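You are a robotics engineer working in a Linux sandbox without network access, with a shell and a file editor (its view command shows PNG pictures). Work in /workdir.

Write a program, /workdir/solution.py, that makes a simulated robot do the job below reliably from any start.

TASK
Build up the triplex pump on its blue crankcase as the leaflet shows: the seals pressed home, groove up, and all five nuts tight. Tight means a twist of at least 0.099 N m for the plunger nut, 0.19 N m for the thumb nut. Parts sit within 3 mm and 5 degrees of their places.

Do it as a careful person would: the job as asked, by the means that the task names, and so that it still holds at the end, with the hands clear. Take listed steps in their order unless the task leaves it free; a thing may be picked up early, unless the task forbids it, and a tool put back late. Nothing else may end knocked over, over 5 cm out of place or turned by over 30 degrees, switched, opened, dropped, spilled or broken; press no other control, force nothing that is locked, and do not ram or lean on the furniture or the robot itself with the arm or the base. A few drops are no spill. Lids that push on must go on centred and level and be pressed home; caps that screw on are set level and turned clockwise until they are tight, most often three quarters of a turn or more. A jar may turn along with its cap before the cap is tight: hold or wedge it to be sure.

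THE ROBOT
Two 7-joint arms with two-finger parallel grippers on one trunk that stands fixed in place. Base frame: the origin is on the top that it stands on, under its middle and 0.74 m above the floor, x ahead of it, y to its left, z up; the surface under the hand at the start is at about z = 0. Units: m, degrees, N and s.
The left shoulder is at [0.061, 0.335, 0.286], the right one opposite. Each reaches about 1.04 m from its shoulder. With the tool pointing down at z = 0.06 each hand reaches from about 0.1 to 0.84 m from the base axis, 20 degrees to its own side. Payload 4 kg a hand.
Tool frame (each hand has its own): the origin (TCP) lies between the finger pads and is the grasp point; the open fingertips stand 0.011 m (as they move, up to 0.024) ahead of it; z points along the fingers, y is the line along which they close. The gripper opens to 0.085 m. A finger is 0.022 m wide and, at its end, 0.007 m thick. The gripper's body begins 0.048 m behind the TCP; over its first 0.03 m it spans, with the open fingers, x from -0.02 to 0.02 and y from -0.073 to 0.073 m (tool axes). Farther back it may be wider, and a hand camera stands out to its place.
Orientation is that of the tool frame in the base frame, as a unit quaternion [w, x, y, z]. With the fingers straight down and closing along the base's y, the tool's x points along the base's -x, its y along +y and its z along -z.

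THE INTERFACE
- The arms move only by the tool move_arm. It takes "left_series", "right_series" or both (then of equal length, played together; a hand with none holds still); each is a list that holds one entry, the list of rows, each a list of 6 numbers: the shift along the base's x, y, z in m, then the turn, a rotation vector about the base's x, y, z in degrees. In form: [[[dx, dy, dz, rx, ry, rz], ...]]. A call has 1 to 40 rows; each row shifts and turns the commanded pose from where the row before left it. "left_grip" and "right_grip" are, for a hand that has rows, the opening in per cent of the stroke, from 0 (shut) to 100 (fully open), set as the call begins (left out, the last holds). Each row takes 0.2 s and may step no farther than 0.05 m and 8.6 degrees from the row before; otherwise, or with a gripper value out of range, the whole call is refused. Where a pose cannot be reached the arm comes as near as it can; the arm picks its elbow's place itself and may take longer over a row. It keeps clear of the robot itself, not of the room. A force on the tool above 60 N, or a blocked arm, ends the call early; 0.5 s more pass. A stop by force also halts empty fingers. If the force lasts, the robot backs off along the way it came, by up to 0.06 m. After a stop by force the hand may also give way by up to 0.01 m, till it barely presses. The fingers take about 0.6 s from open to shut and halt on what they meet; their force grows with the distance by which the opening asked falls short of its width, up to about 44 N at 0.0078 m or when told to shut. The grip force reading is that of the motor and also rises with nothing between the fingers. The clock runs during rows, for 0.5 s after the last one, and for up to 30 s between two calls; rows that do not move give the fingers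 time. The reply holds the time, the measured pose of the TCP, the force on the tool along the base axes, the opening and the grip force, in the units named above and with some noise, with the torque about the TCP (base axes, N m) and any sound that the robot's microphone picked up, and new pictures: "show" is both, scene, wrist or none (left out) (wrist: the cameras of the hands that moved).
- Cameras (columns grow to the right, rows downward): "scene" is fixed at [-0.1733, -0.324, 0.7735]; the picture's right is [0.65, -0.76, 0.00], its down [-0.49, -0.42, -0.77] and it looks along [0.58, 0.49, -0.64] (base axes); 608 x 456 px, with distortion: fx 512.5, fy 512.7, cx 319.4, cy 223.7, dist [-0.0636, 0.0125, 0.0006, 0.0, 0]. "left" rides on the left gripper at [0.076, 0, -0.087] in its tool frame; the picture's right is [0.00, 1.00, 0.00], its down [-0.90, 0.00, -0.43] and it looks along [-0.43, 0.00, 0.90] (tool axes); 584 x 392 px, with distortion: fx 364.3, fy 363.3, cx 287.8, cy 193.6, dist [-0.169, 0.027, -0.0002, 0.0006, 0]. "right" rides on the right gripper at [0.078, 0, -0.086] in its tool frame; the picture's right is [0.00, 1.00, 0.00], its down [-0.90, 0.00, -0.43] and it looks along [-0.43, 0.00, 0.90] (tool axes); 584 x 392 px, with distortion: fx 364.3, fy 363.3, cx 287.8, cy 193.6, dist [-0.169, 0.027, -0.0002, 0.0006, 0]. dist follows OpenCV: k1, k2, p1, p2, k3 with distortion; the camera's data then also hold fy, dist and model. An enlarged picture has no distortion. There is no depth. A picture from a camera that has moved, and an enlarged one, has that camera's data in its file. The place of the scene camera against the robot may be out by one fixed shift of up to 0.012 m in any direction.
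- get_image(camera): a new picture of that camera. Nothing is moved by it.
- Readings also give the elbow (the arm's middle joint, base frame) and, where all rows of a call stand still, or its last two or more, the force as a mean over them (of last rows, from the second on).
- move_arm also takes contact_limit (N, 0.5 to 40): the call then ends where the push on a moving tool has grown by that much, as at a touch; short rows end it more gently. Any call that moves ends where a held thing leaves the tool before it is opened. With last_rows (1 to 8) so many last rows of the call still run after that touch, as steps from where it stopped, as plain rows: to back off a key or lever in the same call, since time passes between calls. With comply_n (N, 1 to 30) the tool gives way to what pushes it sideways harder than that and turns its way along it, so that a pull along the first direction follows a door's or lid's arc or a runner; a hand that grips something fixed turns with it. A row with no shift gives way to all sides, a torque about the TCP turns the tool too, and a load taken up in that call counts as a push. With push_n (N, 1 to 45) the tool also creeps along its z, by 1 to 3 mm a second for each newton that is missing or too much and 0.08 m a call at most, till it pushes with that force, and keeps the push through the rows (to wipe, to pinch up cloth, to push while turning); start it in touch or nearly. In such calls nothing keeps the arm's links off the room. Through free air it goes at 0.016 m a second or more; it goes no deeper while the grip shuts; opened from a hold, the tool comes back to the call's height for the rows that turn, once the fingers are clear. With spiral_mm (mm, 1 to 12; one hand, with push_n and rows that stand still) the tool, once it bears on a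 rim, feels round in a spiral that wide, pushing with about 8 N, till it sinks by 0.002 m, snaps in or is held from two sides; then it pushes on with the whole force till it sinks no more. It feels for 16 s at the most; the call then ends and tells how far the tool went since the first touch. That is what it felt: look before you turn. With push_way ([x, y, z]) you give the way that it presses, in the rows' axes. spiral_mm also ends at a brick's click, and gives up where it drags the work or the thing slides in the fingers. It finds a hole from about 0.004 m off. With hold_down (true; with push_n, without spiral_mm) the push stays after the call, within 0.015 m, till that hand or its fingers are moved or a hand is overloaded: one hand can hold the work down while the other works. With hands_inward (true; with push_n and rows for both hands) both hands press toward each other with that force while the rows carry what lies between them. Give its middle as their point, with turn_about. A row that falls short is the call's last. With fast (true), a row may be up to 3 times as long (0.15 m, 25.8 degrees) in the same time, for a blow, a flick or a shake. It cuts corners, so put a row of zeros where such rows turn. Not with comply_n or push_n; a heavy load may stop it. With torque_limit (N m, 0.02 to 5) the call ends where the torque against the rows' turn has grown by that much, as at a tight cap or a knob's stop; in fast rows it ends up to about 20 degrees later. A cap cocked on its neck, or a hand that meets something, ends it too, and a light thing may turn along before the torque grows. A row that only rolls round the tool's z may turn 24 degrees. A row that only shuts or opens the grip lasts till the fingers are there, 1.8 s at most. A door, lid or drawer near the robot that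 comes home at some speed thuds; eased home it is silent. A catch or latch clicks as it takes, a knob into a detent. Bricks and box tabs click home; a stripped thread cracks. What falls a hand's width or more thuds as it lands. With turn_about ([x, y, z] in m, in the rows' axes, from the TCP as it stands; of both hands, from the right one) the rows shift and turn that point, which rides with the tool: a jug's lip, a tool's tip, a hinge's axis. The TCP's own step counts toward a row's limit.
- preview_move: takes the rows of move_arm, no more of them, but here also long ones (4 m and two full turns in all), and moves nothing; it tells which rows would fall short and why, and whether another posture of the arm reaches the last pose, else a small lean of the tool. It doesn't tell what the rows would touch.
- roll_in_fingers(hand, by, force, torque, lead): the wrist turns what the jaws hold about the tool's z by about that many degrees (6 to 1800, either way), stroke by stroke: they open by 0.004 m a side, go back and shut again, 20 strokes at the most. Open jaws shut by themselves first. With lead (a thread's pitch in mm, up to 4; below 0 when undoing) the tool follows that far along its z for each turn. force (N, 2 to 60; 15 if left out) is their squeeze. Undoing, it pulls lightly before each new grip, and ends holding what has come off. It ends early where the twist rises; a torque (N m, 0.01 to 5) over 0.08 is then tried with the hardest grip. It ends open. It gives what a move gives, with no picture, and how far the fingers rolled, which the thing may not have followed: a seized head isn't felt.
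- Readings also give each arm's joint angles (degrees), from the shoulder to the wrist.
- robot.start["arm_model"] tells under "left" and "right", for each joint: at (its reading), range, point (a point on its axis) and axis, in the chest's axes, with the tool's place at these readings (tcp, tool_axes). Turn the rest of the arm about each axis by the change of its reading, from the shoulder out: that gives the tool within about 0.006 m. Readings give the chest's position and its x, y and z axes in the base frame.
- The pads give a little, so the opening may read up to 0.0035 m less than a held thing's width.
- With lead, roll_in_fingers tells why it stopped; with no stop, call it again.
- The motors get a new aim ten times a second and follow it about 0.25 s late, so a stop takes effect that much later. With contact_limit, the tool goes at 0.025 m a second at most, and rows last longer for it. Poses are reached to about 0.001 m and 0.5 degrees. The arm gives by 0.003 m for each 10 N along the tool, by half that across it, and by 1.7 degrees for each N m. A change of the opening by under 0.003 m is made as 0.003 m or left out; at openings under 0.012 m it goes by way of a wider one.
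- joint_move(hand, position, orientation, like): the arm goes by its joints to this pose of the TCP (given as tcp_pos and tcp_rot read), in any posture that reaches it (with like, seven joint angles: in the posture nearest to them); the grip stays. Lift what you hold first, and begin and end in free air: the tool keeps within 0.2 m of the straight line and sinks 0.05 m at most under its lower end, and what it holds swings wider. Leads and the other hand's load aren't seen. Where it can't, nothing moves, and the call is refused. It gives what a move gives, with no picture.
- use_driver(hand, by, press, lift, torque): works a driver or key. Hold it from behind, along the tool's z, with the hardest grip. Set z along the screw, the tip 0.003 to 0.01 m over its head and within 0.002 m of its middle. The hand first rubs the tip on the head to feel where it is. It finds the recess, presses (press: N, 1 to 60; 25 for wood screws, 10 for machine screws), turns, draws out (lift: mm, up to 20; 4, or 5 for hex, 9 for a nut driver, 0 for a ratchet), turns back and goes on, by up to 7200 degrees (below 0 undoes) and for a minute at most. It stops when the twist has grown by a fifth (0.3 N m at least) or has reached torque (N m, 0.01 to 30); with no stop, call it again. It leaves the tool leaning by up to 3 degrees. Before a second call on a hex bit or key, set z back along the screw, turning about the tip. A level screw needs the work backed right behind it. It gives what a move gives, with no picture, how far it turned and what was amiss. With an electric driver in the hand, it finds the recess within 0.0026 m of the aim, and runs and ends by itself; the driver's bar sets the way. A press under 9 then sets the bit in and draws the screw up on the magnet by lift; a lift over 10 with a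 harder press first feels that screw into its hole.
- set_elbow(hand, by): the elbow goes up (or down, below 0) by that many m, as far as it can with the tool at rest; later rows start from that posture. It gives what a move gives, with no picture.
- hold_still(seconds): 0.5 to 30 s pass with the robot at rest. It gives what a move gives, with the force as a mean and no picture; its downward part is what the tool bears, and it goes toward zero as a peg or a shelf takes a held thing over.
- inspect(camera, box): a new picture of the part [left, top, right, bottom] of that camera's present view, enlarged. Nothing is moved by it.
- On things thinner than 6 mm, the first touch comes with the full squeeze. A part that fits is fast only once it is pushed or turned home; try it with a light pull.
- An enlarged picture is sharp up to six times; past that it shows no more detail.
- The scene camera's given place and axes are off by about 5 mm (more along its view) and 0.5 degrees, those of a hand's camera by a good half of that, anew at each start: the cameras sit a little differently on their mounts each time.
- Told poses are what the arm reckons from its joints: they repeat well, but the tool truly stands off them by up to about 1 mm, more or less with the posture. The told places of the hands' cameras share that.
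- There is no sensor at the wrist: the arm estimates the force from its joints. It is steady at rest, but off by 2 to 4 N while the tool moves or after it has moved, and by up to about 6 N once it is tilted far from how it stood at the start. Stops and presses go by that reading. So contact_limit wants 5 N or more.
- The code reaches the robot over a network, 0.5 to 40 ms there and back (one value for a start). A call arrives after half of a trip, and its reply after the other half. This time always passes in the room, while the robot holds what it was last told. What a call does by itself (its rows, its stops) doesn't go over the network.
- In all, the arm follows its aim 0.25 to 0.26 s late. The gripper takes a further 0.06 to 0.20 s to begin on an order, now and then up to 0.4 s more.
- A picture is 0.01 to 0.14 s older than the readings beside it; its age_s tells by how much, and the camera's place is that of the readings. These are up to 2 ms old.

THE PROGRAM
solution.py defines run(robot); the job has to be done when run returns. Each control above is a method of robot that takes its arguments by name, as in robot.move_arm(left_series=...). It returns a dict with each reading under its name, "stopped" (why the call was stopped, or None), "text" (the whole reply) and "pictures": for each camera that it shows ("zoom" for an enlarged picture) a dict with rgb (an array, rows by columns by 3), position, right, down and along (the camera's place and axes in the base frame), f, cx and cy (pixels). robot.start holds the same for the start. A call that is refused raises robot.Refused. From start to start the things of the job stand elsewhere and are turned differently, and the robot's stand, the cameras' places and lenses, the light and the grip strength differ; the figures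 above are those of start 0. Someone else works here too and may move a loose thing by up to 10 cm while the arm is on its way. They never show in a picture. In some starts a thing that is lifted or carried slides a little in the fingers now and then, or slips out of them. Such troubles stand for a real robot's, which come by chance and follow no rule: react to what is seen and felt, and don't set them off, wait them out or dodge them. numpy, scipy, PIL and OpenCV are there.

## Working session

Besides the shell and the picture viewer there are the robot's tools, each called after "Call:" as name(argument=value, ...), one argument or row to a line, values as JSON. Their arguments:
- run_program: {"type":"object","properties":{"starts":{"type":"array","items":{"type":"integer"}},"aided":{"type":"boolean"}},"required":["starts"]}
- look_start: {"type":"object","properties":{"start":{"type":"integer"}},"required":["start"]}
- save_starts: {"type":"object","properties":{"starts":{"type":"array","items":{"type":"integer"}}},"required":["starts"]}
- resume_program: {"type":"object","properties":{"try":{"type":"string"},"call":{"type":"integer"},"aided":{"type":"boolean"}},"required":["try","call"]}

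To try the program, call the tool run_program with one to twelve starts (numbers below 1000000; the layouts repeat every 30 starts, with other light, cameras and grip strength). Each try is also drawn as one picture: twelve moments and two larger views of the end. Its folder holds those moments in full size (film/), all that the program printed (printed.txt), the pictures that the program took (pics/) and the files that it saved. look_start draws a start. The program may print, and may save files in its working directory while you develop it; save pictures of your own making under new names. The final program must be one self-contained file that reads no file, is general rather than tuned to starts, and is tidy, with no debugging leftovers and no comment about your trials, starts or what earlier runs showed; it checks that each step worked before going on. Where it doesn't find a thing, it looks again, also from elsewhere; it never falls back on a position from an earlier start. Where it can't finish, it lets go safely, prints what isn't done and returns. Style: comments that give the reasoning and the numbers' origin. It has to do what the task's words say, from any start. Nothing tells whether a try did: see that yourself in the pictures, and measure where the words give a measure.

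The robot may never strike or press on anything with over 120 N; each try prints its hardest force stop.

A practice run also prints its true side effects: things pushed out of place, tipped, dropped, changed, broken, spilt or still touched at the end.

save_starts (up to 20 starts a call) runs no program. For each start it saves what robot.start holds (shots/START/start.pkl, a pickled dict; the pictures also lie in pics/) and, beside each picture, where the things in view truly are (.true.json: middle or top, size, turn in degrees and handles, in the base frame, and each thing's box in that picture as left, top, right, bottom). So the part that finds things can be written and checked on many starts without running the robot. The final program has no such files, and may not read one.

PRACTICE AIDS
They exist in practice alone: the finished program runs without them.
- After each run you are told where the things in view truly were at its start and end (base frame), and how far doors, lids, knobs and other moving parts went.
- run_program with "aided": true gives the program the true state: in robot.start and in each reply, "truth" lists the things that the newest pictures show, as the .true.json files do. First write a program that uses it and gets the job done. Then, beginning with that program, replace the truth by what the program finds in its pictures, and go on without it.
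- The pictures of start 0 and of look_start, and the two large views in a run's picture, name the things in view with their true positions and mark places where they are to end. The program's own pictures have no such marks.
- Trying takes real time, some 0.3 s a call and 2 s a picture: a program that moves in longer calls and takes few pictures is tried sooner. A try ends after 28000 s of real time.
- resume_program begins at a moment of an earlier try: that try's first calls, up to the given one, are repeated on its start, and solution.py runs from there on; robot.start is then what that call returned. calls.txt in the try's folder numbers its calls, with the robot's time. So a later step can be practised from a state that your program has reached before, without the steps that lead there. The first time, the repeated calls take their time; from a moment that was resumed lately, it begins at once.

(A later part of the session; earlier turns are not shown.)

```bash
cd /workdir && cat src/50_space.py src/60_arm.py
```

```text
# ---------------------------------------------------------------------------------------------
# Room for the hand

def fingertip(opening):
    """How far the fingertips stand ahead of the TCP: each finger swings on a link of 0.057 m."""
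    return 0.0243 - 0.057 + np.sqrt(0.057 ** 2 - (opening / 2 - 0.0055) ** 2)


def hand_boxes(opening):
    """The hand's outline as boxes in the tool frame, with y folded to one side. Each row holds
    the least and greatest x and y and the foremost z; all boxes reach back to the wrist."""
    half, tip = opening / 2, fingertip(opening)
    return np.array([[-0.011, 0.011, half, half + 0.007, tip],            # fingertip
                     [-0.011, 0.011, half, half + 0.013, tip - 0.007],    # finger
                     [-0.018, 0.018, -1.0, half + 0.040, tip - 0.044],    # links
                     [-0.021, 0.021, -1.0, 0.074, -0.047],                # palm
                     [-0.039, 0.039, -1.0, 0.074, -0.077],                # body
                     [-0.055, 0.100, -1.0, 0.020, -0.082],                # camera and plug
                     [-0.050, 0.080, -1.0, 0.050, -0.135]])               # wrist module


def clearance(pose, boxes, points):
    """Least distance between the hand and any of the points; zero where they touch."""
    x, y, z = ((points - pose.p) @ pose.R).T
    near = (np.abs(x) < 0.2) & (np.abs(y) < 0.2) & (z > -WRIST_TO_TCP - 0.05)
    x, y, z = x[near, None], np.abs(y[near, None]), z[near, None]
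    gaps = [np.maximum(boxes[:, 0] - x, x - boxes[:, 1]), np.maximum(boxes[:, 2] - y, y - boxes[:, 3]),
            z - boxes[:, 4]]
    return float(np.sqrt(sum(np.maximum(gap, 0) ** 2 for gap in gaps).min(initial=0.01)))


def slab(xs, ys, zs, step=0.01):
    """Points that fill a box; each of xs, ys and zs is a pair of bounds."""
    ticks = [np.linspace(low, high, int(np.ceil((high - low) / step)) + 1) for low, high in (xs, ys, zs)]
    return np.stack(np.meshgrid(*ticks), axis=-1).reshape(-1, 3)


def hide_hand(view, position, axes, opening):
    """Marks the fingers and their links in a picture from the hand's own camera."""
    half, tip = opening / 2 - 0.002, fingertip(opening) + 0.002
    for side in (-1, 1):
        for width, inner, outer, front in ((0.012, 0.0, 0.015, tip), (0.019, -0.004, 0.045, tip - 0.042)):
            corners = slab((-width, width), (half + inner, half + outer), (-0.045, front))
            view.hide(position + (corners * [1, side, 1]) @ axes.T)


def robot_points():
    """The robot's fixed parts: the column under each arm, and the trunk's foot, bracket and pole."""
    rings = [circle(0, z, 0.050 if z < 0.18 else 0.075, 24)[:, 0] + shoulder * [1, 1, 0]
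             for shoulder in SHOULDERS.values() for z in np.arange(0.0, 0.37, 0.02)]
    rings += [circle(-0.16 * z, z, 0.025, 10)[:, 0] for z in np.arange(0.12, 0.8, 0.02)]
    return np.vstack([*rings, circle(0, 0.05, 0.052, 30)[:, 0], slab((-0.11, 0.07), (-0.03, 0.03), (0.115, 0.115))])


def crankcase_points(case):
    """The crankcase's plate with its bolts, its body and shaft, and its rods and studs."""
    posts = [circle(x, z, ROD_RADIUS, 6)[:, 0] for xs, top in ((ROD_XS, ROD_TOP), (STUD_XS, STUD_TOP))
             for x in xs for z in np.arange(top, DECK_Z, -0.012)]
    return case.to_base(np.vstack([slab((-0.12, 0.12), (-0.062, 0.062), (0.012, 0.012), 0.006),
                                   slab((-0.093, 0.093), (-0.044, 0.044), (0.03, DECK_Z), 0.009),
                                   slab((-0.06, 0.06), (-0.055, 0.055), (0.032, 0.032), 0.009),
                                   slab((-0.125, 0.125), (-0.012, 0.012), (0.04, 0.04), 0.006), *posts]))


def part_points(part):
    """Points on the top of a part, and on its side if it is tall."""
    kind = part.kind
    if kind is MANIFOLD:
        points = [slab((-0.06, 0.06), (-0.021, 0.021), (kind.height,) * 2, 0.006),
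                  slab((-0.087, 0.087), (-0.009, 0.009), (0.02, EAR_TOP), 0.008),
                  slab((-0.05, 0.05), (-0.026, 0.026), (0.04, 0.04), 0.01)]      # the ports on its sides
    else:
        points = [circle(0, z, kind.radius, 16)[:, 0] for z in np.arange(kind.height, 0.005, -0.012)]
    return part.frame.to_base(np.vstack(points))


def gap(part, places):
    """How far places on the bench lie outside a part's outline."""
    x, y, _ = np.moveaxis(part.frame.from_base(places), -1, 0)
    if part.kind is MANIFOLD:
        return np.minimum(np.hypot(np.maximum(np.abs(x) - 0.042, 0), y) - 0.024,
                          np.hypot(np.maximum(np.abs(x) - STUD_XS[1], 0), y) - EAR_RADIUS)
    return np.hypot(x, y) - part.kind.radius


class Bench:
    """What is known of the bench: where the loose parts are, and what else is in the hand's way."""

    CELL = 0.01
    FENCE = 0.36                  # the wall stands close behind the leaflet: the hand stays this side of it

    def __init__(self, case):
        self.case, self.parts = case, []
        xs, ys = np.arange(-0.7, 0.7, self.CELL), np.arange(0.45, -self.FENCE, -self.CELL)
        self.cells = case.to_base(np.stack(np.broadcast_arrays(xs[:, None], ys[None, :], 0.0), axis=-1))
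        fence = case.to_base(slab((-0.9, 0.9), (-self.FENCE,) * 2, (0.0, 0.7), 0.03))
        self.fixed = np.vstack([robot_points(), crankcase_points(case), fence])
        # A cell is known once it has been seen bare, or under a thing whose shape is known.
        self.known = (np.abs(xs[:, None]) < 0.135) & (np.abs(ys[None, :]) < 0.072)
        for foot in (*SHOULDERS.values(), up(0)):
            self.known |= np.linalg.norm((self.cells - foot)[..., :2], axis=-1) < 0.065
        self.others = self.other_things()

    def observe(self, view):
        """Takes in a picture: forgets parts that are gone, adds or corrects those that it shows."""
        for box in (((-0.125, 0.125), (-0.064, 0.064), (0.0, 0.01)), ((-0.125, 0.125), (-0.012, 0.012), (0.0, 0.04)),
                    ((-0.092, 0.092), (-0.045, 0.045), (0.0, DECK_Z)), ((-0.09, 0.09), (-0.012, 0.012), (0.0, 0.125))):
            view.hide(self.case.to_base(slab(*box, step=0.05)))
        materials = Materials(view)
        self.parts = [part for part in self.parts if not self.shown_gone(part, view, materials)]
        for part in find_parts(view, materials):
            self.add(part)
        bare = cv2.erode(cv2.blur(materials.bench, (3, 3)), np.ones((3, 3)))
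        near = np.linalg.norm(self.cells - view.eye, axis=-1) < 0.7
        seen = ((sample(bare, view.project(self.cells)) > 0.7) & near).astype(np.uint8)
        self.known |= cv2.morphologyEx(seen, cv2.MORPH_OPEN, np.ones((2, 2))) > 0
        self.others = self.other_things()

    @staticmethod
    def shown_gone(part, view, materials):
        radius = (part.kind.bore + part.kind.face) / 2
        pixels = view.project(part.frame.to_base(circle(0, part.kind.height, radius, 12)[:, 0]))
        return sample(materials.bench, pixels).mean() > 0.75

    def add(self, part):
        """Two parts cannot share a place. The manifold always wins, since its ears look like
        plungers; else the better sighting does, and of two that agree in kind, the newer."""
        def outranks(new, old):
            if (new.kind is MANIFOLD) != (old.kind is MANIFOLD):
                return new.kind is MANIFOLD
            return new.score > old.score - (0.3 if new.kind is old.kind else 0.0)

        rivals = [old for old in self.parts if min(gap(old, part.frame.p), gap(part, old.frame.p)) < 0.007
                  or old.kind is part.kind is MANIFOLD]
        if all(outranks(part, old) for old in rivals):
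            score = max([part.score] + [old.score for old in rivals if old.kind is part.kind])
            self.parts = [old for old in self.parts if not any(old is rival for rival in rivals)]
            self.parts.append(part._replace(score=score))
            self.known |= gap(part, self.cells) < 0.016

    def other_things(self):
        """Points on top of whatever covers the cells that are not known. Small things lie flat,
        under 0.04 m. A wide one is taken for a leaflet, whose board rises away from the robot
        twice as fast as it recedes, up to 0.27 m."""
        unknown = (~self.known).astype(np.uint8)
        wide = cv2.dilate(cv2.morphologyEx(unknown, cv2.MORPH_OPEN, np.ones((13, 13))), np.ones((3, 3))) & unknown
        depth = np.zeros(wide.shape)
        for row in range(wide.shape[1]):
            depth[:, row] = wide[:, row] * (depth[:, row - 1] + self.CELL)
        heights = np.where(wide, np.minimum(2 * depth, 0.27), 0.04 * unknown)
        return (self.cells + heights[..., None] * up(1))[heights > 0]

    def build_on(self, part):
        self.fixed = np.vstack([self.fixed, part_points(part)])

    def obstacles(self, but=None):
        return np.vstack([self.fixed, self.others] + [part_points(part) for part in self.parts if part is not but])


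# ---------------------------------------------------------------------------------------------
# Moving an arm

ROW_SHIFT, ROW_TURN, ROWS_A_CALL = 0.045, 8.0, 40         # a little under the interface's limits
OVER_ALL = 0.31                   # TCP height that clears the leaflet, the tallest thing on the bench
WAY_HEIGHTS = (0.13, 0.19, 0.25, OVER_ALL)
WAY_MARGIN = 0.02                 # the arm follows late, and so cuts its curves by about half of this


def arc(side, start, end):
    """Poses, about a row apart, that lead round the shoulder from one pose to another. The yaw
    goes the way that does not pass the wrist's end stop, where the camera faces the shoulder."""
    def polar(pose):
        out = pose.p - SHOULDERS[side]
        return np.array([bearing(out), np.hypot(*out[:2]), out[2], (pose.yaw - bearing(out)) % 360, pose.lean])

    first, change = polar(start), polar(end) - polar(start)
    length = np.hypot(np.radians(change[0]) * (first[1] + max(change[1], 0)), np.hypot(*change[1:3]))
    turn = np.hypot(change[0] + change[3], change[4])
    count = int(max(length / ROW_SHIFT, turn / ROW_TURN, abs(change[0]) / ROW_TURN)) + 1
    return [Pose(SHOULDERS[side] + about("z", way) @ [radius, 0, height], way + yaw, lean)
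            for way, radius, height, yaw, lean in first + np.linspace(0, 1, count + 1)[1:, None] * change]


def straight(start, end, step=ROW_SHIFT):
    yaw, lean = wrap(end.yaw - start.yaw), end.lean - start.lean
    count = int(max(np.linalg.norm(end.p - start.p) / step, np.hypot(yaw, lean) / ROW_TURN)) + 1
    return [Pose(start.p + k * (end.p - start.p), start.yaw + k * yaw, start.lean + k * lean)
            for k in np.linspace(0, 1, count + 1)[1:]]


def route(side, start, goal, boxes, points):
    """Legs of a way between two poses that is in reach and keeps clear, or None. It goes up,
    across and down: as low as it can, and by a detour round the shoulder only if it must."""
    def room(pose):
        return clearance(pose, boxes, points)

    def detour(pose, height, radius):
        out = (pose.p - SHOULDERS[side]) * [1, 1, 0]
        return Pose(SHOULDERS[side] * [1, 1, 0] + radius * unit(out) + up(height), pose.yaw)

    def passable(leg, margin):
        return all(in_reach(side, pose, 1.0) and room(pose) >= margin for pose in leg)

    lowest = max(start.p[2], goal.p[2])
    rising, sinking = (min(WAY_MARGIN, 0.6 * room(pose)) for pose in (start, goal))
    for radius in (None, 0.34, 0.28, 0.45):
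        for height in [lowest] + [z for z in WAY_HEIGHTS if z > lowest + 0.01]:
            first, last = start.at_height(height), goal.at_height(height)
            stops = [first, last] if radius is None else [first, detour(first, height, radius),
                                                          detour(last, height, radius), last]
            legs = [straight(start, first), *(arc(side, a, b) for a, b in zip(stops, stops[1:])), straight(last, goal)]
            margins = [rising, *[min(WAY_MARGIN, 0.8 * room(first), 0.8 * room(last))] * (len(legs) - 2), sinking]
            if all(map(passable, legs, margins)) and (height > 0.3 or min(room(first), room(last)) > 0.008):
                return legs
    return None


class Arm:
    def __init__(self, robot, side):
        self.robot, self.side = robot, side
        self.mount, self.opening = np.zeros(6), STROKE
        self.take(robot.start)
        self.resume()

    def take(self, reply):
        self.reply = reply
        w, x, y, z = self.read("tcp_rot")
        self.p, self.R = np.array(self.read("tcp_pos")), Rotation.from_quat([x, y, z, w]).as_matrix()

    def read(self, name):
        return self.reply[f"{self.side}_{name}"]

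    def resume(self):
        """Rows count from the commanded pose, which a stop or a built-in move leaves at the hand."""
        self.aim_p, self.aim_R = self.p, self.R
        self.pose = Pose.nearest_to(self.p, self.R)

    def follow(self, poses, opening=None, **options):
        """Goes through the poses, one to a row. Returns why it stopped early, or None."""
        if opening is not None:
            self.opening = opening
            options[f"{self.side}_grip"] = float(np.clip(100 * opening / STROKE, 0, 100))
        for first in range(0, len(poses), ROWS_A_CALL):
            rows = []
            for pose in poses[first:first + ROWS_A_CALL]:
                rows.append([float(v) for v in (*(pose.p - self.aim_p), *turn_between(self.aim_R, pose.R))])
                self.pose, self.aim_p, self.aim_R = pose, pose.p, pose.R
            self.take(self.robot.move_arm(**{f"{self.side}_series": [rows]}, **options))
            if self.reply["stopped"]:
                self.resume()
                return self.reply["stopped"]
        return None

    def arrived(self):
        return (np.linalg.norm(self.p - self.pose.p) < 0.004
                and np.linalg.norm(turn_between(self.R, self.pose.R)) < 2)

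    def swing(self, pose):
        """Goes by the joints, which also sets the elbow straight up."""
        x, y, z, w = Rotation.from_matrix(pose.R).as_quat()
        try:
            self.take(self.robot.joint_move(hand=self.side, position=pose.p.tolist(), orientation=[w, x, y, z],
                                            like=posture(self.side, pose).tolist()))
        except self.robot.Refused as refusal:
            raise Trouble(f"the {self.side} arm finds no way: {refusal}")
        self.pose, self.aim_p, self.aim_R = pose, pose.p, pose.R
        if not self.arrived():
            self.resume()
            raise Trouble(f"the {self.side} arm was held up: {self.reply['stopped']}")

    def lift_elbow(self):
        """Turning the tool lets the elbow sag sideways; the reach is reckoned with it upright."""
        if np.linalg.norm(self.read("elbow") - upright_elbow(self.side, self.pose)) > 0.12:
            self.take(self.robot.set_elbow(hand=self.side, by=0.3))

    def rise(self, height, opening=None, step=ROW_SHIFT):
        return self.follow(straight(self.pose, self.pose.at_height(max(height, self.pose.p[2])), step), opening)

    def sink(self, pose, force, step):
        """Goes over a pose, then down to it until the tool meets that force. True if it did."""
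        above = pose.at_height(self.pose.p[2])
        return bool(self.follow(straight(self.pose, above) + [above] + straight(above, pose, step), contact_limit=force))

    def set_jaws(self, opening):
        self.follow([self.pose], opening)

    def draw_in(self):
        """Rises and comes back from over the leaflet, since a move by the joints may sink."""
        out = (self.p - SHOULDERS[self.side]) * [1, 1, 0]
        self.rise(0.33)
        self.follow(straight(self.pose, Pose(SHOULDERS[self.side] * [1, 1, 0] + 0.38 * unit(out) + up(0.38), self.pose.yaw)))

    def look(self):
        view = View(self.robot.get_image(camera=self.side)["pictures"][self.side], self.mount)
        hide_hand(view, self.p, self.R, self.read("width"))
        return view

    def look_closely(self, view, point, radius):
        """An enlarged picture of the ball round a point that `view` has just shown."""
        return View(self.robot.inspect(camera=self.side, box=view.box_around(point, radius))["pictures"]["zoom"], self.mount)
```

```bash
cd /workdir && cat src/65_grip.py src/70_job.py
```

```text
# ---------------------------------------------------------------------------------------------
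# Measuring and gripping a part

# The circles that show on each kind: middle along the part, radius, height, and which of it is
# seen: all, only the half toward the camera, or (inside a bore) only the half away from it.
ALL, NEAR, FAR = (0, 360), (0, 150), (180, 120)
RIMS = {
    PLUNGER: [(0, 0.009, 0.040, ALL), (0, 0.0055, 0.040, ALL), (0, 0.009, 0.0, NEAR)],
    PLUNGER_NUT: [(0, 0.0062, 0.013, ALL), (0, 0.008, 0.011, ALL), (0, 0.008, 0.0005, NEAR)],
    RING: [(0, 0.015, 0.0095, ALL), (0, 0.011, 0.010, ALL), (0, 0.015, 0.0005, NEAR), (0, 0.0095, 0.001, FAR)],
    SEAL: [(0, 0.014, 0.009, ALL), (0, 0.014, 0.0005, NEAR), (0, 0.009, 0.0005, FAR)],
    THUMB_NUT: [(0, 0.0125, 0.014, ALL), (0, 0.0045, 0.014, ALL), (0, 0.013, 0.0005, NEAR)],
    MANIFOLD: ([(x, 0.018, 0.050, ALL) for x in ROD_XS]
               + [(x, radius, EAR_TOP, ALL) for x in STUD_XS for radius in (EAR_RADIUS, 0.0055)]),
}


def part_outline(view, kind, foot, axes):
    """The edges of a part with its foot and its axes so placed, as a view would show them."""
    eye = (view.eye - foot) @ axes
    edges = [circle(x, z, radius, span // 10, bearing(eye - [x, 0, 0]) + middle, span)
             for x, radius, z, (middle, span) in RIMS[kind]]
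    if kind is PLUNGER:
        edges.append(flanks(eye, 0, kind.radius, 0.001, kind.tips - 0.003, 8))
    return np.vstack(edges) @ axes.T + foot


def locate(view, part):
    """A standing part's place to a fraction of a pixel, and the share of its outline that shows."""
    def model(x):
        yield view, part_outline(view, part.kind, part.frame.p + x[:3], about("z", part.frame.yaw + x[3]))

    shift, _ = best_shift(view, next(model(np.zeros(4)))[1], grid(0.003, 0.0005, (1, 0, 0), (0, 1, 0)))
    x, share = fit_edges(model, [*shift, 0], [0.003, 0.003, 0.0002, 2.0], (4, 3, 2, 1.5))
    return part._replace(frame=Frame(part.frame.p + x[:3], part.frame.yaw + x[3])), share


def open_width(kind):
    """Jaws that pass a part with 8 mm on each side."""
    return 2 * kind.radius + 0.016


def grip_pose(part, yaw, lean):
    """A leaning fingertip has one low corner, which must stay 2 mm above the bench; the part is
    then taken nearer to that corner, where the pad reaches further down its side."""
    kind, slant = part.kind, np.sin(np.radians(lean))
    pose = Pose(part.frame.p + up(max(kind.tips, 0.002 + 0.007 * abs(slant))), yaw, lean)
    return pose.backed(fingertip(2 * kind.radius)).moved(-0.004 * np.sign(lean) * pose.R[:, 0])


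def hover_pose(pose):
    """From here the camera has the whole of the part that the pose is to grip in its picture."""
    return pose.moved(up(0.07) + 0.015 * pose.R[:, 0])


def room_to_grip(side, part, pose, points):
    """Least clearance of the open hand at a part, or 0 where the arm cannot do it."""
    boxes, hover = hand_boxes(open_width(part.kind)), hover_pose(pose)
    if not (in_reach(side, pose) and in_reach(side, hover, 0.5)):
        return 0.0
    camera_height = (pose.p + pose.R @ [boxes[5, 1], 0, boxes[5, 4]])[2]
    return min(clearance(pose, boxes, points), clearance(hover, boxes, points), camera_height - 0.01,
               4 * clearance(pose, boxes[2:], part_points(part)))


def grips(side, part, points):
    """Costs and poses of the ways to grip a part: best upright, roomy, and with the wrist near
    the middle of its range."""
    points = points[np.linalg.norm(points - part.frame.p, axis=1) < 0.5]
    yaws = part.frame.yaw + np.array([0, 180]) if part.kind is MANIFOLD else np.arange(0, 360, 10)
    options = []
    for lean in (0, 8, -8, 16, -16, 24, -24, 32, -32, -40):
        if not options or min(cost for cost, _ in options) > abs(lean) / 8:
            for pose in (grip_pose(part, yaw, lean) for yaw in yaws):
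                room = room_to_grip(side, part, pose, points)
                if room > 0.003:
                    options.append((abs(lean) / 8 + 0.008 / min(room, 0.025) + abs(posture(side, pose)[6]) / 500, pose))
    return options


class Hold:
    """How a part sits in the fingers: its foot in the tool frame, and the lean that the tool
    needs to have it upright."""

    def __init__(self, kind, foot, lean):
        self.kind, self.foot, self.lean = kind, np.array(foot, float), float(lean)

    def pose_for(self, place, yaw):
        """The pose of the tool that stands the part on a place."""
        pose = Pose(place, yaw, self.lean)
        return pose.moved(-pose.R @ self.foot)

    def placed(self, arm):
        """Foot and axes of the part in the base frame."""
        return arm.p + arm.R @ self.foot, arm.R @ Pose(up(0), 0, self.lean).R.T

    def corners(self):
        """Corners of the box round the part, in the tool frame."""
        radius = self.kind.radius
        half = (STUD_XS[1] + EAR_RADIUS, 0.028) if self.kind is MANIFOLD else (radius, radius)
        box = slab((-half[0], half[0]), (-half[1], half[1]), (0, self.kind.height), step=1.0)
        return box @ Pose(up(0), 0, self.lean).R + self.foot

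    def boxes(self):
        low, high = self.corners().min(axis=0), self.corners().max(axis=0)
        return np.vstack([hand_boxes(2 * self.kind.radius), [low[0], high[0], -1.0, high[1], high[2]]])

    def measured(self, view, arm):
        """The hold as an enlarged picture shows it, and the share of the outline that fits."""
        def model(x):
            yield view, part_outline(view, self.kind, *Hold(self.kind, x[:3], x[3]).placed(arm))

        expected = np.r_[self.foot, self.lean]
        shift, _ = best_shift(view, next(model(expected))[1], grid(0.008, 0.0005, arm.R[:, 0], arm.R[:, 2]))
        start = expected + np.r_[shift @ arm.R, 0]
        x, share = fit_edges(model, start, [0.004, 0.001, 0.004, 5.0], (8, 6, 4, 3, 2, 2), expected)
        return Hold(self.kind, x[:3], x[3]), share


# ---------------------------------------------------------------------------------------------
# The job

# Where each part's foot belongs, in the crankcase frame and in the leaflet's order.
Seat = namedtuple("Seat", "kind x z")
SEATS = [Seat(kind, x, z) for kind, xs, z in (
    (PLUNGER, ROD_XS, DECK_Z), (PLUNGER_NUT, ROD_XS, DECK_Z + PLUNGER.height), (RING, ROD_XS, DECK_Z),
    (SEAL, ROD_XS, DECK_Z + RING.height), (MANIFOLD, [0.0], BOSS_Z), (THUMB_NUT, STUD_XS, BOSS_Z + EAR_TOP)) for x in xs]

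# A nut meets its thread `travel` above its seat. The twists are well above the 0.099 and
# 0.19 N m asked for, and below the 0.25 and 0.45 N m at which the pads slide round the nuts.
Thread = namedtuple("Thread", "travel twist")
THREADS = {PLUNGER_NUT: Thread(0.007, 0.18), THUMB_NUT: Thread(0.0078, 0.30)}

CARRY_Z = STUD_TOP + 0.012        # height of a part's foot when it arrives over its seat
LOOK_Z = 0.165                    # height of the empty hand's TCP over a seat


class Job:
    def __init__(self, robot):
        self.robot = robot
        self.case, score = rough_crankcase([View(picture) for picture in robot.start["pictures"].values()])
        self.face_robot()
        near, far = sorted(SHOULDERS, key=lambda side: np.linalg.norm(SHOULDERS[side] - self.case.p))
        self.arm, self.spare = Arm(robot, near), Arm(robot, far)
        self.bench = Bench(self.case)
        self.hold = None

    def face_robot(self):
        """The crankcase is the same from both sides; its y is taken to point to the robot's side."""
        if self.case.from_base(up(0))[1] < 0:
            self.case = Frame(self.case.p, self.case.yaw + 180)

    def raise_spare(self):
        """One arm does it all. The other points up, where nothing else ever gets to."""
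        shoulder = SHOULDERS[self.spare.side]
        way = bearing(self.case.to_base([0, 0.15, 0]) - shoulder)
        self.spare.draw_in()
        self.spare.swing(Pose(shoulder + about("z", way) @ [0.42, 0, 0.70], way + 180, -105))

    def go(self, pose, opening=None, points=None):
        """Takes the hand to a pose, and waits till it stands still. False if there is no clear way."""
        arm = self.arm
        boxes = self.hold.boxes() if self.hold else hand_boxes(opening or arm.opening)
        legs = route(arm.side, arm.pose, pose, boxes, self.bench.obstacles() if points is None else points)
        if legs is None:
            return False
        arm.lift_elbow()
        stop = arm.follow([pose for leg in legs for pose in leg + leg[-1:]], opening)
        if stop or not arm.arrived():
            print('SHORT', arm.p - pose.p)
            arm.resume()
            raise Trouble(f"the hand did not get where it should: {stop or 'it fell short'}")
        return True

    def view_of(self, point, height, yaw=None):
        """A picture of a point from a height, as steep as can be and from near `yaw` if that is given."""
        arm, options = self.arm, []
        for turn in range(0, 360, 15):
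            for lean in range(-50, 21, 10):
                pose = Pose.viewing(point, turn, lean, 0.0)
                sight = pose.R @ about("y", -CAMERA_SLANT)[:, 2]
                pose = pose.moved(sight * (height - pose.p[2]) / sight[2])
                if in_reach(arm.side, pose):
                    detour = 0.7 * len(arc(arm.side, arm.pose, pose)) if yaw is None else 0.4 * abs(wrap(turn - yaw))
                    options.append((abs(lean + CAMERA_SLANT) + detour, pose))
        for _, pose in sorted(options, key=lambda option: option[0]):
            if clearance(pose, hand_boxes(STROKE), self.bench.fixed) > 0.03 and self.go(pose, STROKE, self.bench.fixed):
                return arm.look()
        return None

    def find_crankcase(self):
        arm = self.arm
        arm.draw_in()
        ring = [Pose.viewing(self.case.p + up(0.05), yaw, 0, 0.27) for yaw in range(0, 360, 5)]
        ring = sorted((pose for pose in ring if in_reach(arm.side, pose) and in_reach(arm.side, pose.at_height(OVER_ALL))), key=lambda pose: posture(arm.side, pose)[6])
        if arm.read("joint angles")[6] > 0:
            ring.reverse()
        arm.swing(ring[0].at_height(OVER_ALL))
        views = [arm.look()]
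        self.case, score = rough_crankcase(views)
        self.face_robot()
        self.bench = Bench(self.case)
        for k in np.linspace(0, len(ring) - 1, 4).astype(int):
            if self.go(Pose.viewing(self.case.p + up(0.05), ring[k].yaw, 0, 0.27), STROKE, self.bench.fixed):
                views.append(arm.look())
        self.case, arm.mount, share = calibrate(views, self.case)
        print('case', score, self.case.p, self.case.yaw, arm.mount * 1000, share)
        self.bench = Bench(self.case)
        for view in views:
            view.set_mount(arm.mount)
            self.bench.observe(view)
        # With the camera looking along the row, the jaws close across it, where there is room.
        self.yaw = min((self.case.yaw, self.case.yaw + 180),
                       key=lambda yaw: abs(posture(arm.side, Pose(self.case.p + up(LOOK_Z), yaw))[6]))
        self.go(Pose(self.case.p + up(LOOK_Z), self.yaw), STROKE, self.bench.fixed)
        self.case = refit_crankcase(arm.look(), self.case)
        print('refit', self.case.p, self.case.yaw, self.yaw)

    def survey(self):
        spots = [(-0.3, -0.1), (-0.3, 0.17), (0.0, 0.2), (0.3, 0.17), (0.3, -0.1), (0.0, -0.1)]
        for x, y in spots:
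            view = self.view_of(self.case.to_base([x, y, 0]), OVER_ALL)
            if view:
                self.bench.observe(view)

    def choices(self, kind):
        options = [(cost + 3 * (1 - part.score), part, pose) for part in self.bench.parts if part.kind is kind
                   for cost, pose in grips(self.arm.side, part, self.bench.obstacles(part))]
        return [option[1:] for option in sorted(options, key=lambda option: option[0])]

    def pick(self, kind):
        """Grips and lifts a loose part of that kind."""
        arm, bench = self.arm, self.bench
        for part, pose in self.choices(kind)[:20]:
            if self.go(hover_pose(pose), open_width(kind)):
                break
        else:
            raise Trouble(f"no {kind.name} is found where it can be gripped")
        view = arm.look()
        bench.observe(view)
        same = [other for other in bench.parts if other.kind is kind and np.linalg.norm(other.frame.p - part.frame.p) < 0.012]
        if not same:
            raise Trouble(f"the {kind.name} has been moved")
        part, share = locate(view, same[0])
        print('locate', kind.name, part.frame.p, part.frame.yaw, 'moved', (part.frame.p - same[0].frame.p) * 1000, 'score', same[0].score, 'share', share, pose.yaw, pose.lean)
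        arm.look_closely(view, part.frame.p + up(kind.height / 2), 0.12 if kind is MANIFOLD else 0.03)
        yaw = pose.yaw + (wrap(part.frame.yaw - pose.yaw, 180) if kind is MANIFOLD else 0)
        pose = grip_pose(part, yaw, pose.lean)
        if arm.sink(pose, 10, 0.005) and arm.p[2] > pose.p[2] + 0.002:
            raise Trouble(f"the fingers met something on their way to the {kind.name}")
        arm.set_jaws(0.0)
        if abs(arm.read("width") - 2 * kind.radius) > 0.002:
            raise Trouble(f"the fingers did not close on the {kind.name}")
        bench.parts = [other for other in bench.parts if other is not same[0]]
        self.hold = Hold(kind, (part.frame.p - arm.p) @ arm.R * [1, 0, 1], Pose.nearest_to(arm.p, arm.R).lean)
        if arm.rise(arm.p[2] + 0.04, step=0.015):
            raise Trouble(f"the {kind.name} slipped from the fingers")

    def measure_hold(self):
        hold, arm = self.hold, self.arm
        view = arm.look()
        foot, axes = hold.placed(arm)
        close = arm.look_closely(view, foot + axes @ up(hold.kind.height / 2), 0.1 if hold.kind is MANIFOLD else 0.028)
        seen, share = hold.measured(close, arm)
        print('hold', hold.kind.name, hold.foot * 1000, round(hold.lean, 2), '->', seen.foot * 1000, round(seen.lean, 2), 'share', share)
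        return view

    def free_spots(self, kind):
        """Places on the bench with room all round, the nearest first."""
        points = self.bench.obstacles()
        points = points[points[:, 2] < 0.15, :2]
        places = [place for place in self.case.to_base(slab((-0.35, 0.35), (0.0, 0.3), (0, 0), 0.025))
                  if 0.3 < np.linalg.norm((place - SHOULDERS[self.arm.side])[:2]) < 0.58]
        enough = kind.radius + (0.1 if kind is MANIFOLD else 0.05)
        return sorted(places, key=lambda place: np.linalg.norm(place - self.arm.p)
                      - 30 * min(enough, np.linalg.norm(points - place[:2], axis=1).min()))

    def set_aside(self):
        """Stands the part in the hand on a free spot of the bench."""
        arm, hold = self.arm, self.hold
        for place, yaw in ((place, arm.pose.yaw + turn) for place in self.free_spots(hold.kind)[:10] for turn in (0, 45, -45, 90, -90, 180)):
            pose = hold.pose_for(place, yaw)
            if (in_reach(arm.side, pose) and clearance(pose, hand_boxes(open_width(hold.kind)), self.bench.obstacles()) > 0.012
                    and self.go(pose.moved(up(0.05)))):
                break
        else:
            raise Trouble(f"there is no room to set the {hold.kind.name} down")
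        self.measure_hold()
        arm.follow(straight(arm.pose, pose.moved(up(0.015)), 0.01))
        arm.sink(pose.moved(up(-0.012)), 6, 0.0015)
        print('set down', (hold.placed(arm)[0] - place) * 1000)
        self.let_go()
        self.bench.add(Part(hold.kind, Frame(place, yaw), 1.0))
        arm.rise(arm.p[2] + 0.05, step=0.02)

    def let_go(self):
        self.arm.set_jaws(open_width(self.hold.kind))
        self.hold = None

    def place_of(self, seat, z):
        return self.case.to_base([seat.x, 0, z])

    def lower(self, seat):
        arm = self.arm
        if not self.go(self.hold.pose_for(self.place_of(seat, CARRY_Z), self.yaw)):
            raise Trouble("there is no way to the crankcase")
        self.measure_hold()
        rest = seat.z + (THREADS[seat.kind].travel if seat.kind in THREADS else 0)
        arm.sink(self.hold.pose_for(self.place_of(seat, rest - 0.012), self.yaw), 12, 0.0025)
        high = self.hold.placed(arm)[0][2] - rest
        print('lowered', seat.kind.name, seat.x, 'high', round(high * 1000, 1))
        if high > 0.003:
            arm.follow([arm.pose] * 2, push_n=12, spiral_mm=4)
            print(arm.reply['text'][-300:])
            arm.resume()
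            arm.sink(self.hold.pose_for(self.place_of(seat, rest - 0.012), self.yaw), 12, 0.0025)
            high = self.hold.placed(arm)[0][2] - rest
            print('spiral', seat.kind.name, seat.x, 'high', round(high * 1000, 1))
            if high > 0.003:
                raise Trouble(f"the {seat.kind.name} does not go down onto its seat")

    def press(self, seat):
        arm = self.arm
        for force in (18, 26, 34):
            if "snap" not in arm.reply["text"]:
                arm.sink(arm.pose.moved(up(-0.02)), force, 0.001)
                print('pressed', force, round((self.hold.placed(arm)[0][2] - seat.z) * 1000, 1))

    def screw(self, seat):
        arm, thread, turned = self.arm, THREADS[seat.kind], 0.0
        start = arm.p
        self.hold = None
        for _ in range(6):
            arm.take(self.robot.roll_in_fingers(hand=arm.side, by=720, force=20, torque=thread.twist, lead=PITCH * 1000))
            arm.resume()
            turned += arm.reply["fingers rolled"]
            if arm.reply["stopped"]:
                break
            arm.follow([Pose(start - up(min(turned / 360 * PITCH, thread.travel)), arm.pose.yaw)])
        print('screwed', turned / 360)
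        arm.rise(0.25)
        arm.swing(Pose(arm.pose.p, self.yaw))

    def check(self, seat):
        arm = self.arm
        arm.follow(straight(arm.pose, Pose(self.place_of(seat, LOOK_Z), self.yaw), 0.025) + [Pose(self.place_of(seat, LOOK_Z), self.yaw)])
        view = arm.look()
        arm.look_closely(view, self.place_of(seat, seat.z + seat.kind.height / 2), 0.12 if seat.kind is MANIFOLD else 0.035)

    def fit(self, seat):
        for _ in range(5):
            try:
                self.pick(seat.kind)
                if abs(self.hold.lean) > 3:
                    self.set_aside()
                    continue
                self.lower(seat)
                if seat.kind is SEAL:
                    self.press(seat)
                if seat.kind in THREADS:
                    self.screw(seat)
                else:
                    self.let_go()
                self.check(seat)
                self.bench.build_on(Part(seat.kind, Frame(self.place_of(seat, seat.z), self.case.yaw), 1.0))
                return
            except Trouble as trouble:
                print('TROUBLE', trouble)
                if self.hold and abs(self.arm.read("width") - 2 * self.hold.kind.radius) < 0.003:
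                    self.arm.rise(0.18, step=0.01)
                    self.set_aside()
                else:
                    self.hold = None
                    self.arm.rise(0.16, open_width(seat.kind), step=0.02)
                    self.arm.look()
                    self.survey()
        raise Trouble(f"the {seat.kind.name} is not fitted")


def run(robot):
    job = Job(robot)
    job.raise_spare()
    job.find_crankcase()
    job.survey()
    for seat in SEATS:
        job.fit(seat)
    job.arm.rise(OVER_ALL)
```

```bash
cd /workdir && cat dev/harness.py dev/data.py dev/show.py dev/t14.py dev/t16.py dev/mont.py dev/t12.py; ls runs/012_start0 runs/012_start0/pics | head -40; nproc; free -g
```

```text
# ---- development harness (not part of the final program)
import pickle as _pickle, time as _time, traceback as _tb
np.set_printoptions(precision=4, suppress=True, linewidth=200)
_run = run
_say = print; _out = open('debug.txt', 'w')
def print(*a, **k):
    _say(*a, file=_out, flush=True)
class _Spy:
    def __init__(s, robot):
        s._r = robot; s.start = robot.start; s.Refused = robot.Refused; s.log = []; s.t = 0
        s.log.append(('start', {}, s._slim(robot.start)))
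    def _slim(s, o):
        o = dict(o); o['pictures'] = {c: {k: v for k, v in p.items() if k != 'rgb'} for c, p in o.get('pictures', {}).items()}
        return o
    def __getattr__(s, name):
        def call(**k):
            t0 = _time.time()
            try: o = getattr(s._r, name)(**k)
            except s.Refused as e:
                print('   REFUSED', name, e); raise
            s.log.append((name, k, s._slim(o)))
            h = k.get('hand') or ('left' if 'left_series' in k else 'right')
            if h + '_tcp_pos' in o and name not in ('get_image', 'inspect'):
                ex = [x for x in o['text'].split('\n') if not x.startswith(('left', 'right', 'chest', 't:', 'stopped', 'truth'))]
                n = len(k[h + '_series'][0]) if name == 'move_arm' else ''
                print(f"   #{len(s.log)-1} {name[:5]} {h[0]}{n} t{o['t']} p{np.array(o[h+'_tcp_pos'])} F{np.array(o[h+'_contact_force'])} Tz{o[h+'_ft_torque'][2]} w{o[h+'_width']} q{np.round(o[h+'_joint angles']).astype(int)}", (o['stopped'] or '')[:110], *ex)
            return o
        return call
def run(robot):
    spy = _Spy(robot); t0 = _time.time(); globals()['SPY'] = spy
    try: _run(spy)
    except Exception: print(_tb.format_exc()); _say(_tb.format_exc()[-300:])
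    finally:
        _pickle.dump(spy.log, open('log.pkl', 'wb')); print('real', round(_time.time() - t0), 'from', _time.strftime('%H:%M:%S', _time.gmtime(t0)))
import sys;sys.path[:0]=['.','dev']
from sol import *
from mont import *
import pickle,glob,re,json,time
np.set_printoptions(precision=4,suppress=True,linewidth=200)
NAMES={'ceramic plunger':'plunger','plunger nut':'plunger nut','brass ring':'brass ring','plunger seal':'seal','thumb nut':'thumb nut','pump manifold':'manifold'}
class Run:
    def __init__(s,d):
        s.d=d=d if d.startswith('runs') else 'runs/'+d;s.log=pickle.load(open(d+'/log.pkl','rb'));txt=open(d+'/debug.txt').read()
        m=re.search(r'^case \S+ \[(.*?)\] (\S+) \[(.*?)\]',txt,re.M)
        s.case=Frame([float(v) for v in m[1].split()],float(m[2]));s.mount=np.array([float(v) for v in m[3].split()])/1000
        files=[f for f in sorted(glob.glob(d+'/pics/*.png')) if '/000_' not in f];s.pics=[];k=0;s.truth={}
        for i,(name,args,o) in enumerate(s.log):
            for t in o.get('truth',[]):
                if t['name'] in NAMES and i<40: s.truth[(NAMES[t['name']],*t['centre'][:2])]=t
            if i==0: continue
            for c,p in o['pictures'].items():
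                s.pics.append((i,c,p,files[k]));k+=1
        s.side=s.pics[0][1]
    def view(s,k):
        i,c,p,f=s.pics[k];v=View(dict(p,rgb=np.array(Image.open(f).convert('RGB'))),s.mount);v.call=i
        o=[o for n,a,o in s.log[:i+1] if s.side+'_tcp_pos' in o][-1];q=o[s.side+'_tcp_rot']
        v.tcp=np.array(o[s.side+'_tcp_pos']);v.R=Rotation.from_quat([*q[1:],q[0]]).as_matrix();v.w=o[s.side+'_width'];v.zoom=c=='zoom'
        if c!='zoom':hide_hand(v,v.tcp,v.R,v.w)
        return v
    def at(s,call):
        return s.view([p[0] for p in s.pics].index(call))
    def views(s): return [s.view(k) for k in range(len(s.pics))]
def runs(*pats): return [Run(d) for p in pats for d in sorted(glob.glob('runs/'+p))]
from data import *
r=Run(sys.argv[1]);calls=[int(a) for a in sys.argv[2:]];ims=[]
for c in calls:
    v=r.at(c);ims.append(v.rgb)
    T=[(t['name'][-9:],t['centre'],t['tilt'],t['yaw']) for t in r.log[c][2].get('truth',[]) if np.hypot(*(np.array(t['centre'][:2])-v.tcp[:2]))<.03 and t['name'] in NAMES]
    print(c,v.tcp,T)
mont(ims,min(3,len(ims)),'view/a.png',calls,.85 if len(ims)>2 else 1)
from data import *
for r in runs(*sys.argv[1:]):
    print(r.d)
    for k,(i,c,p,f) in enumerate(r.pics):
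        if c!='zoom':continue
        o=[o for n,a,o in r.log[:i+1] if r.side+'_tcp_pos' in o][-1];q=o[r.side+'_tcp_rot'];tcp=np.array(o[r.side+'_tcp_pos']);R=Rotation.from_quat([*q[1:],q[0]]).as_matrix()
        if o[r.side+'_finger_force']<10:continue
        T=[t for t in r.log[i][2].get('truth',[]) if t['name'] in NAMES and np.linalg.norm(np.array(t['centre'])-tcp)<.04]
        for t in T: print(f"{i}:{NAMES[t['name']][-6:]}",((np.array(t['centre'])-tcp)@R*1000).round(0).astype(int),t['tilt'],end='; ')
    print()
# radial/height edge maps of each kind, from hover zooms (part standing on the bench)
from data import *
import sol
K={k.name:k for k in (*ROUND_KINDS,MANIFOLD)}
def hovers(pats):
    for r in runs(*pats):
        for k,(i,c,p,f) in enumerate(r.pics):
            if c!='zoom':continue
            v=r.view(k)
            aim=v.on_plane([v.size/2],.01)[0]
            T=[t for t in r.log[i][2].get('truth',[]) if t['name'] in NAMES and np.linalg.norm(np.array(t['centre'])-v.tcp)<.11 and np.hypot(*(np.array(t['centre'])-v.tcp)[:2])<.035]
            if not T:continue
            t=min(T,key=lambda t:np.linalg.norm(v.project(np.array(t['centre']))-v.size/2))
            held=np.linalg.norm(np.array(t['centre'])-v.tcp)<.035
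            yield r,v,K[NAMES[t['name']]],t,held
if __name__=='__main__':
    ims=[];lab=[];n={}
    for r,v,kind,t,held in hovers(['012_start[014]']):
        key=(kind.name,held,t['tilt']>90)
        if (not held and t['centre'][2]>.03) or n.get(key,0)>=1 or kind is MANIFOLD:continue
        n[key]=n.get(key,0)+1;c=v.project(np.array(t['centre'])).astype(int);s=int(v.scale(np.array(t['centre']))*.021)
        im=cv2.getRectSubPix(v.rgb,(2*s,2*s),tuple(map(float,c)));ims.append((key,cv2.resize(im,(300,300),interpolation=cv2.INTER_CUBIC)))
    ims.sort(key=lambda x:x[0]);mont([i for k,i in ims],5,'view/a.png',[str(k) for k,i in ims])
import pickle,numpy as np,sys
from PIL import Image,ImageDraw
def mont(ims,cols,out,labels=None,scale=1):
    ims=[Image.fromarray(i) if isinstance(i,np.ndarray) else i for i in ims]
    if scale!=1: ims=[i.resize((int(i.width*scale),int(i.height*scale)),Image.LANCZOS) for i in ims]
    w=max(i.width for i in ims);h=max(i.height for i in ims)
    rows=(len(ims)+cols-1)//cols
    M=Image.new('RGB',(w*cols,h*rows))
    for k,i in enumerate(ims):
        M.paste(i,((k%cols)*w,(k//cols)*h))
        if labels: ImageDraw.Draw(M).text(((k%cols)*w+3,(k//cols)*h+3),str(labels[k]),fill=(255,255,0))
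    M.save(out)
if __name__=='__main__':
    for a in (0,6,12):
        ims=[pickle.load(open(f'shots/{s}/start.pkl','rb'))['pictures']['scene']['rgb'] for s in range(a,a+6)]
        mont(ims,3,f'view/sc{a}.png',list(range(a,a+6)))
from data import *
for r in runs(*sys.argv[1:]):
    B=Bench(r.case)
    for v in r.views():
        if v.call>40 or v.zoom: break
        B.observe(v)
    K={k.name:k for k in (*ROUND_KINDS,MANIFOLD)}
    for (n,x,y),t in r.truth.items():
        if min(np.hypot(x-p.frame.p[0],y-p.frame.p[1]) for p in B.parts)>.012: B.add(Part(K[n],Frame([x,y,0],t['yaw']),.9))
    B.known|=np.linalg.norm(B.cells-[0,-.15,0],axis=-1)<.15;B.others=B.other_things();out=[];t0=time.time()
    for kind in (PLUNGER,PLUNGER_NUT,RING,SEAL,MANIFOLD,THUMB_NUT):
        while any(p.kind is kind for p in B.parts):
            o=[(c,q,p) for p in B.parts if p.kind is kind for c,q in grips(r.side,p,B.obstacles(p))]
            if not o:
                for p in B.parts:
                    if p.kind is kind: out.append(f"NONE {kind.name} {p.frame.p[:2].round(3)} other:{len(grips('left' if r.side=='right' else 'right',p,B.obstacles(p)))}")
                B.parts=[p for p in B.parts if p.kind is not kind];break
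            c,q,p=min(o,key=lambda o:o[0]);room=room_to_grip(r.side,p,q,B.obstacles(p))
            if q.lean or room<.012: out.append(f"{kind.name} lean {q.lean:.0f} room {room*1000:.0f}")
            B.parts=[x for x in B.parts if x is not p]
        for x in {MANIFOLD:[0],THUMB_NUT:STUD_XS}.get(kind,ROD_XS): B.build_on(Part(kind,Frame(r.case.to_base([x,0,{PLUNGER_NUT:.088,SEAL:.058,MANIFOLD:.058,THUMB_NUT:.1087}.get(kind,.048)]),r.case.yaw),1))
    print(r.d[5:],r.side,f"{time.time()-t0:.0f}s",*out,sep='; ')
runs/012_start0:
calls.txt
debug.txt
film
film.png
log.pkl
pics
printed.txt
solution.py

runs/012_start0/pics:
000_left.json
000_left.png
000_right.json
000_right.png
000_scene.json
000_scene.png
008_left.json
008_left.png
011_left.json
011_left.png
013_left.json
013_left.png
016_left.json
016_left.png
018_left.json
018_left.png
021_left.json
021_left.png
023_left.json
023_left.png
026_left.json
026_left.png
030_left.json
030_left.png
032_left.json
032_left.png
035_left.json
035_left.png
037_left.json
2
               total        used        free      shared  buff/cache   available
Mem:               3           0           3           0           0           3
Swap:              0           0           0
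```

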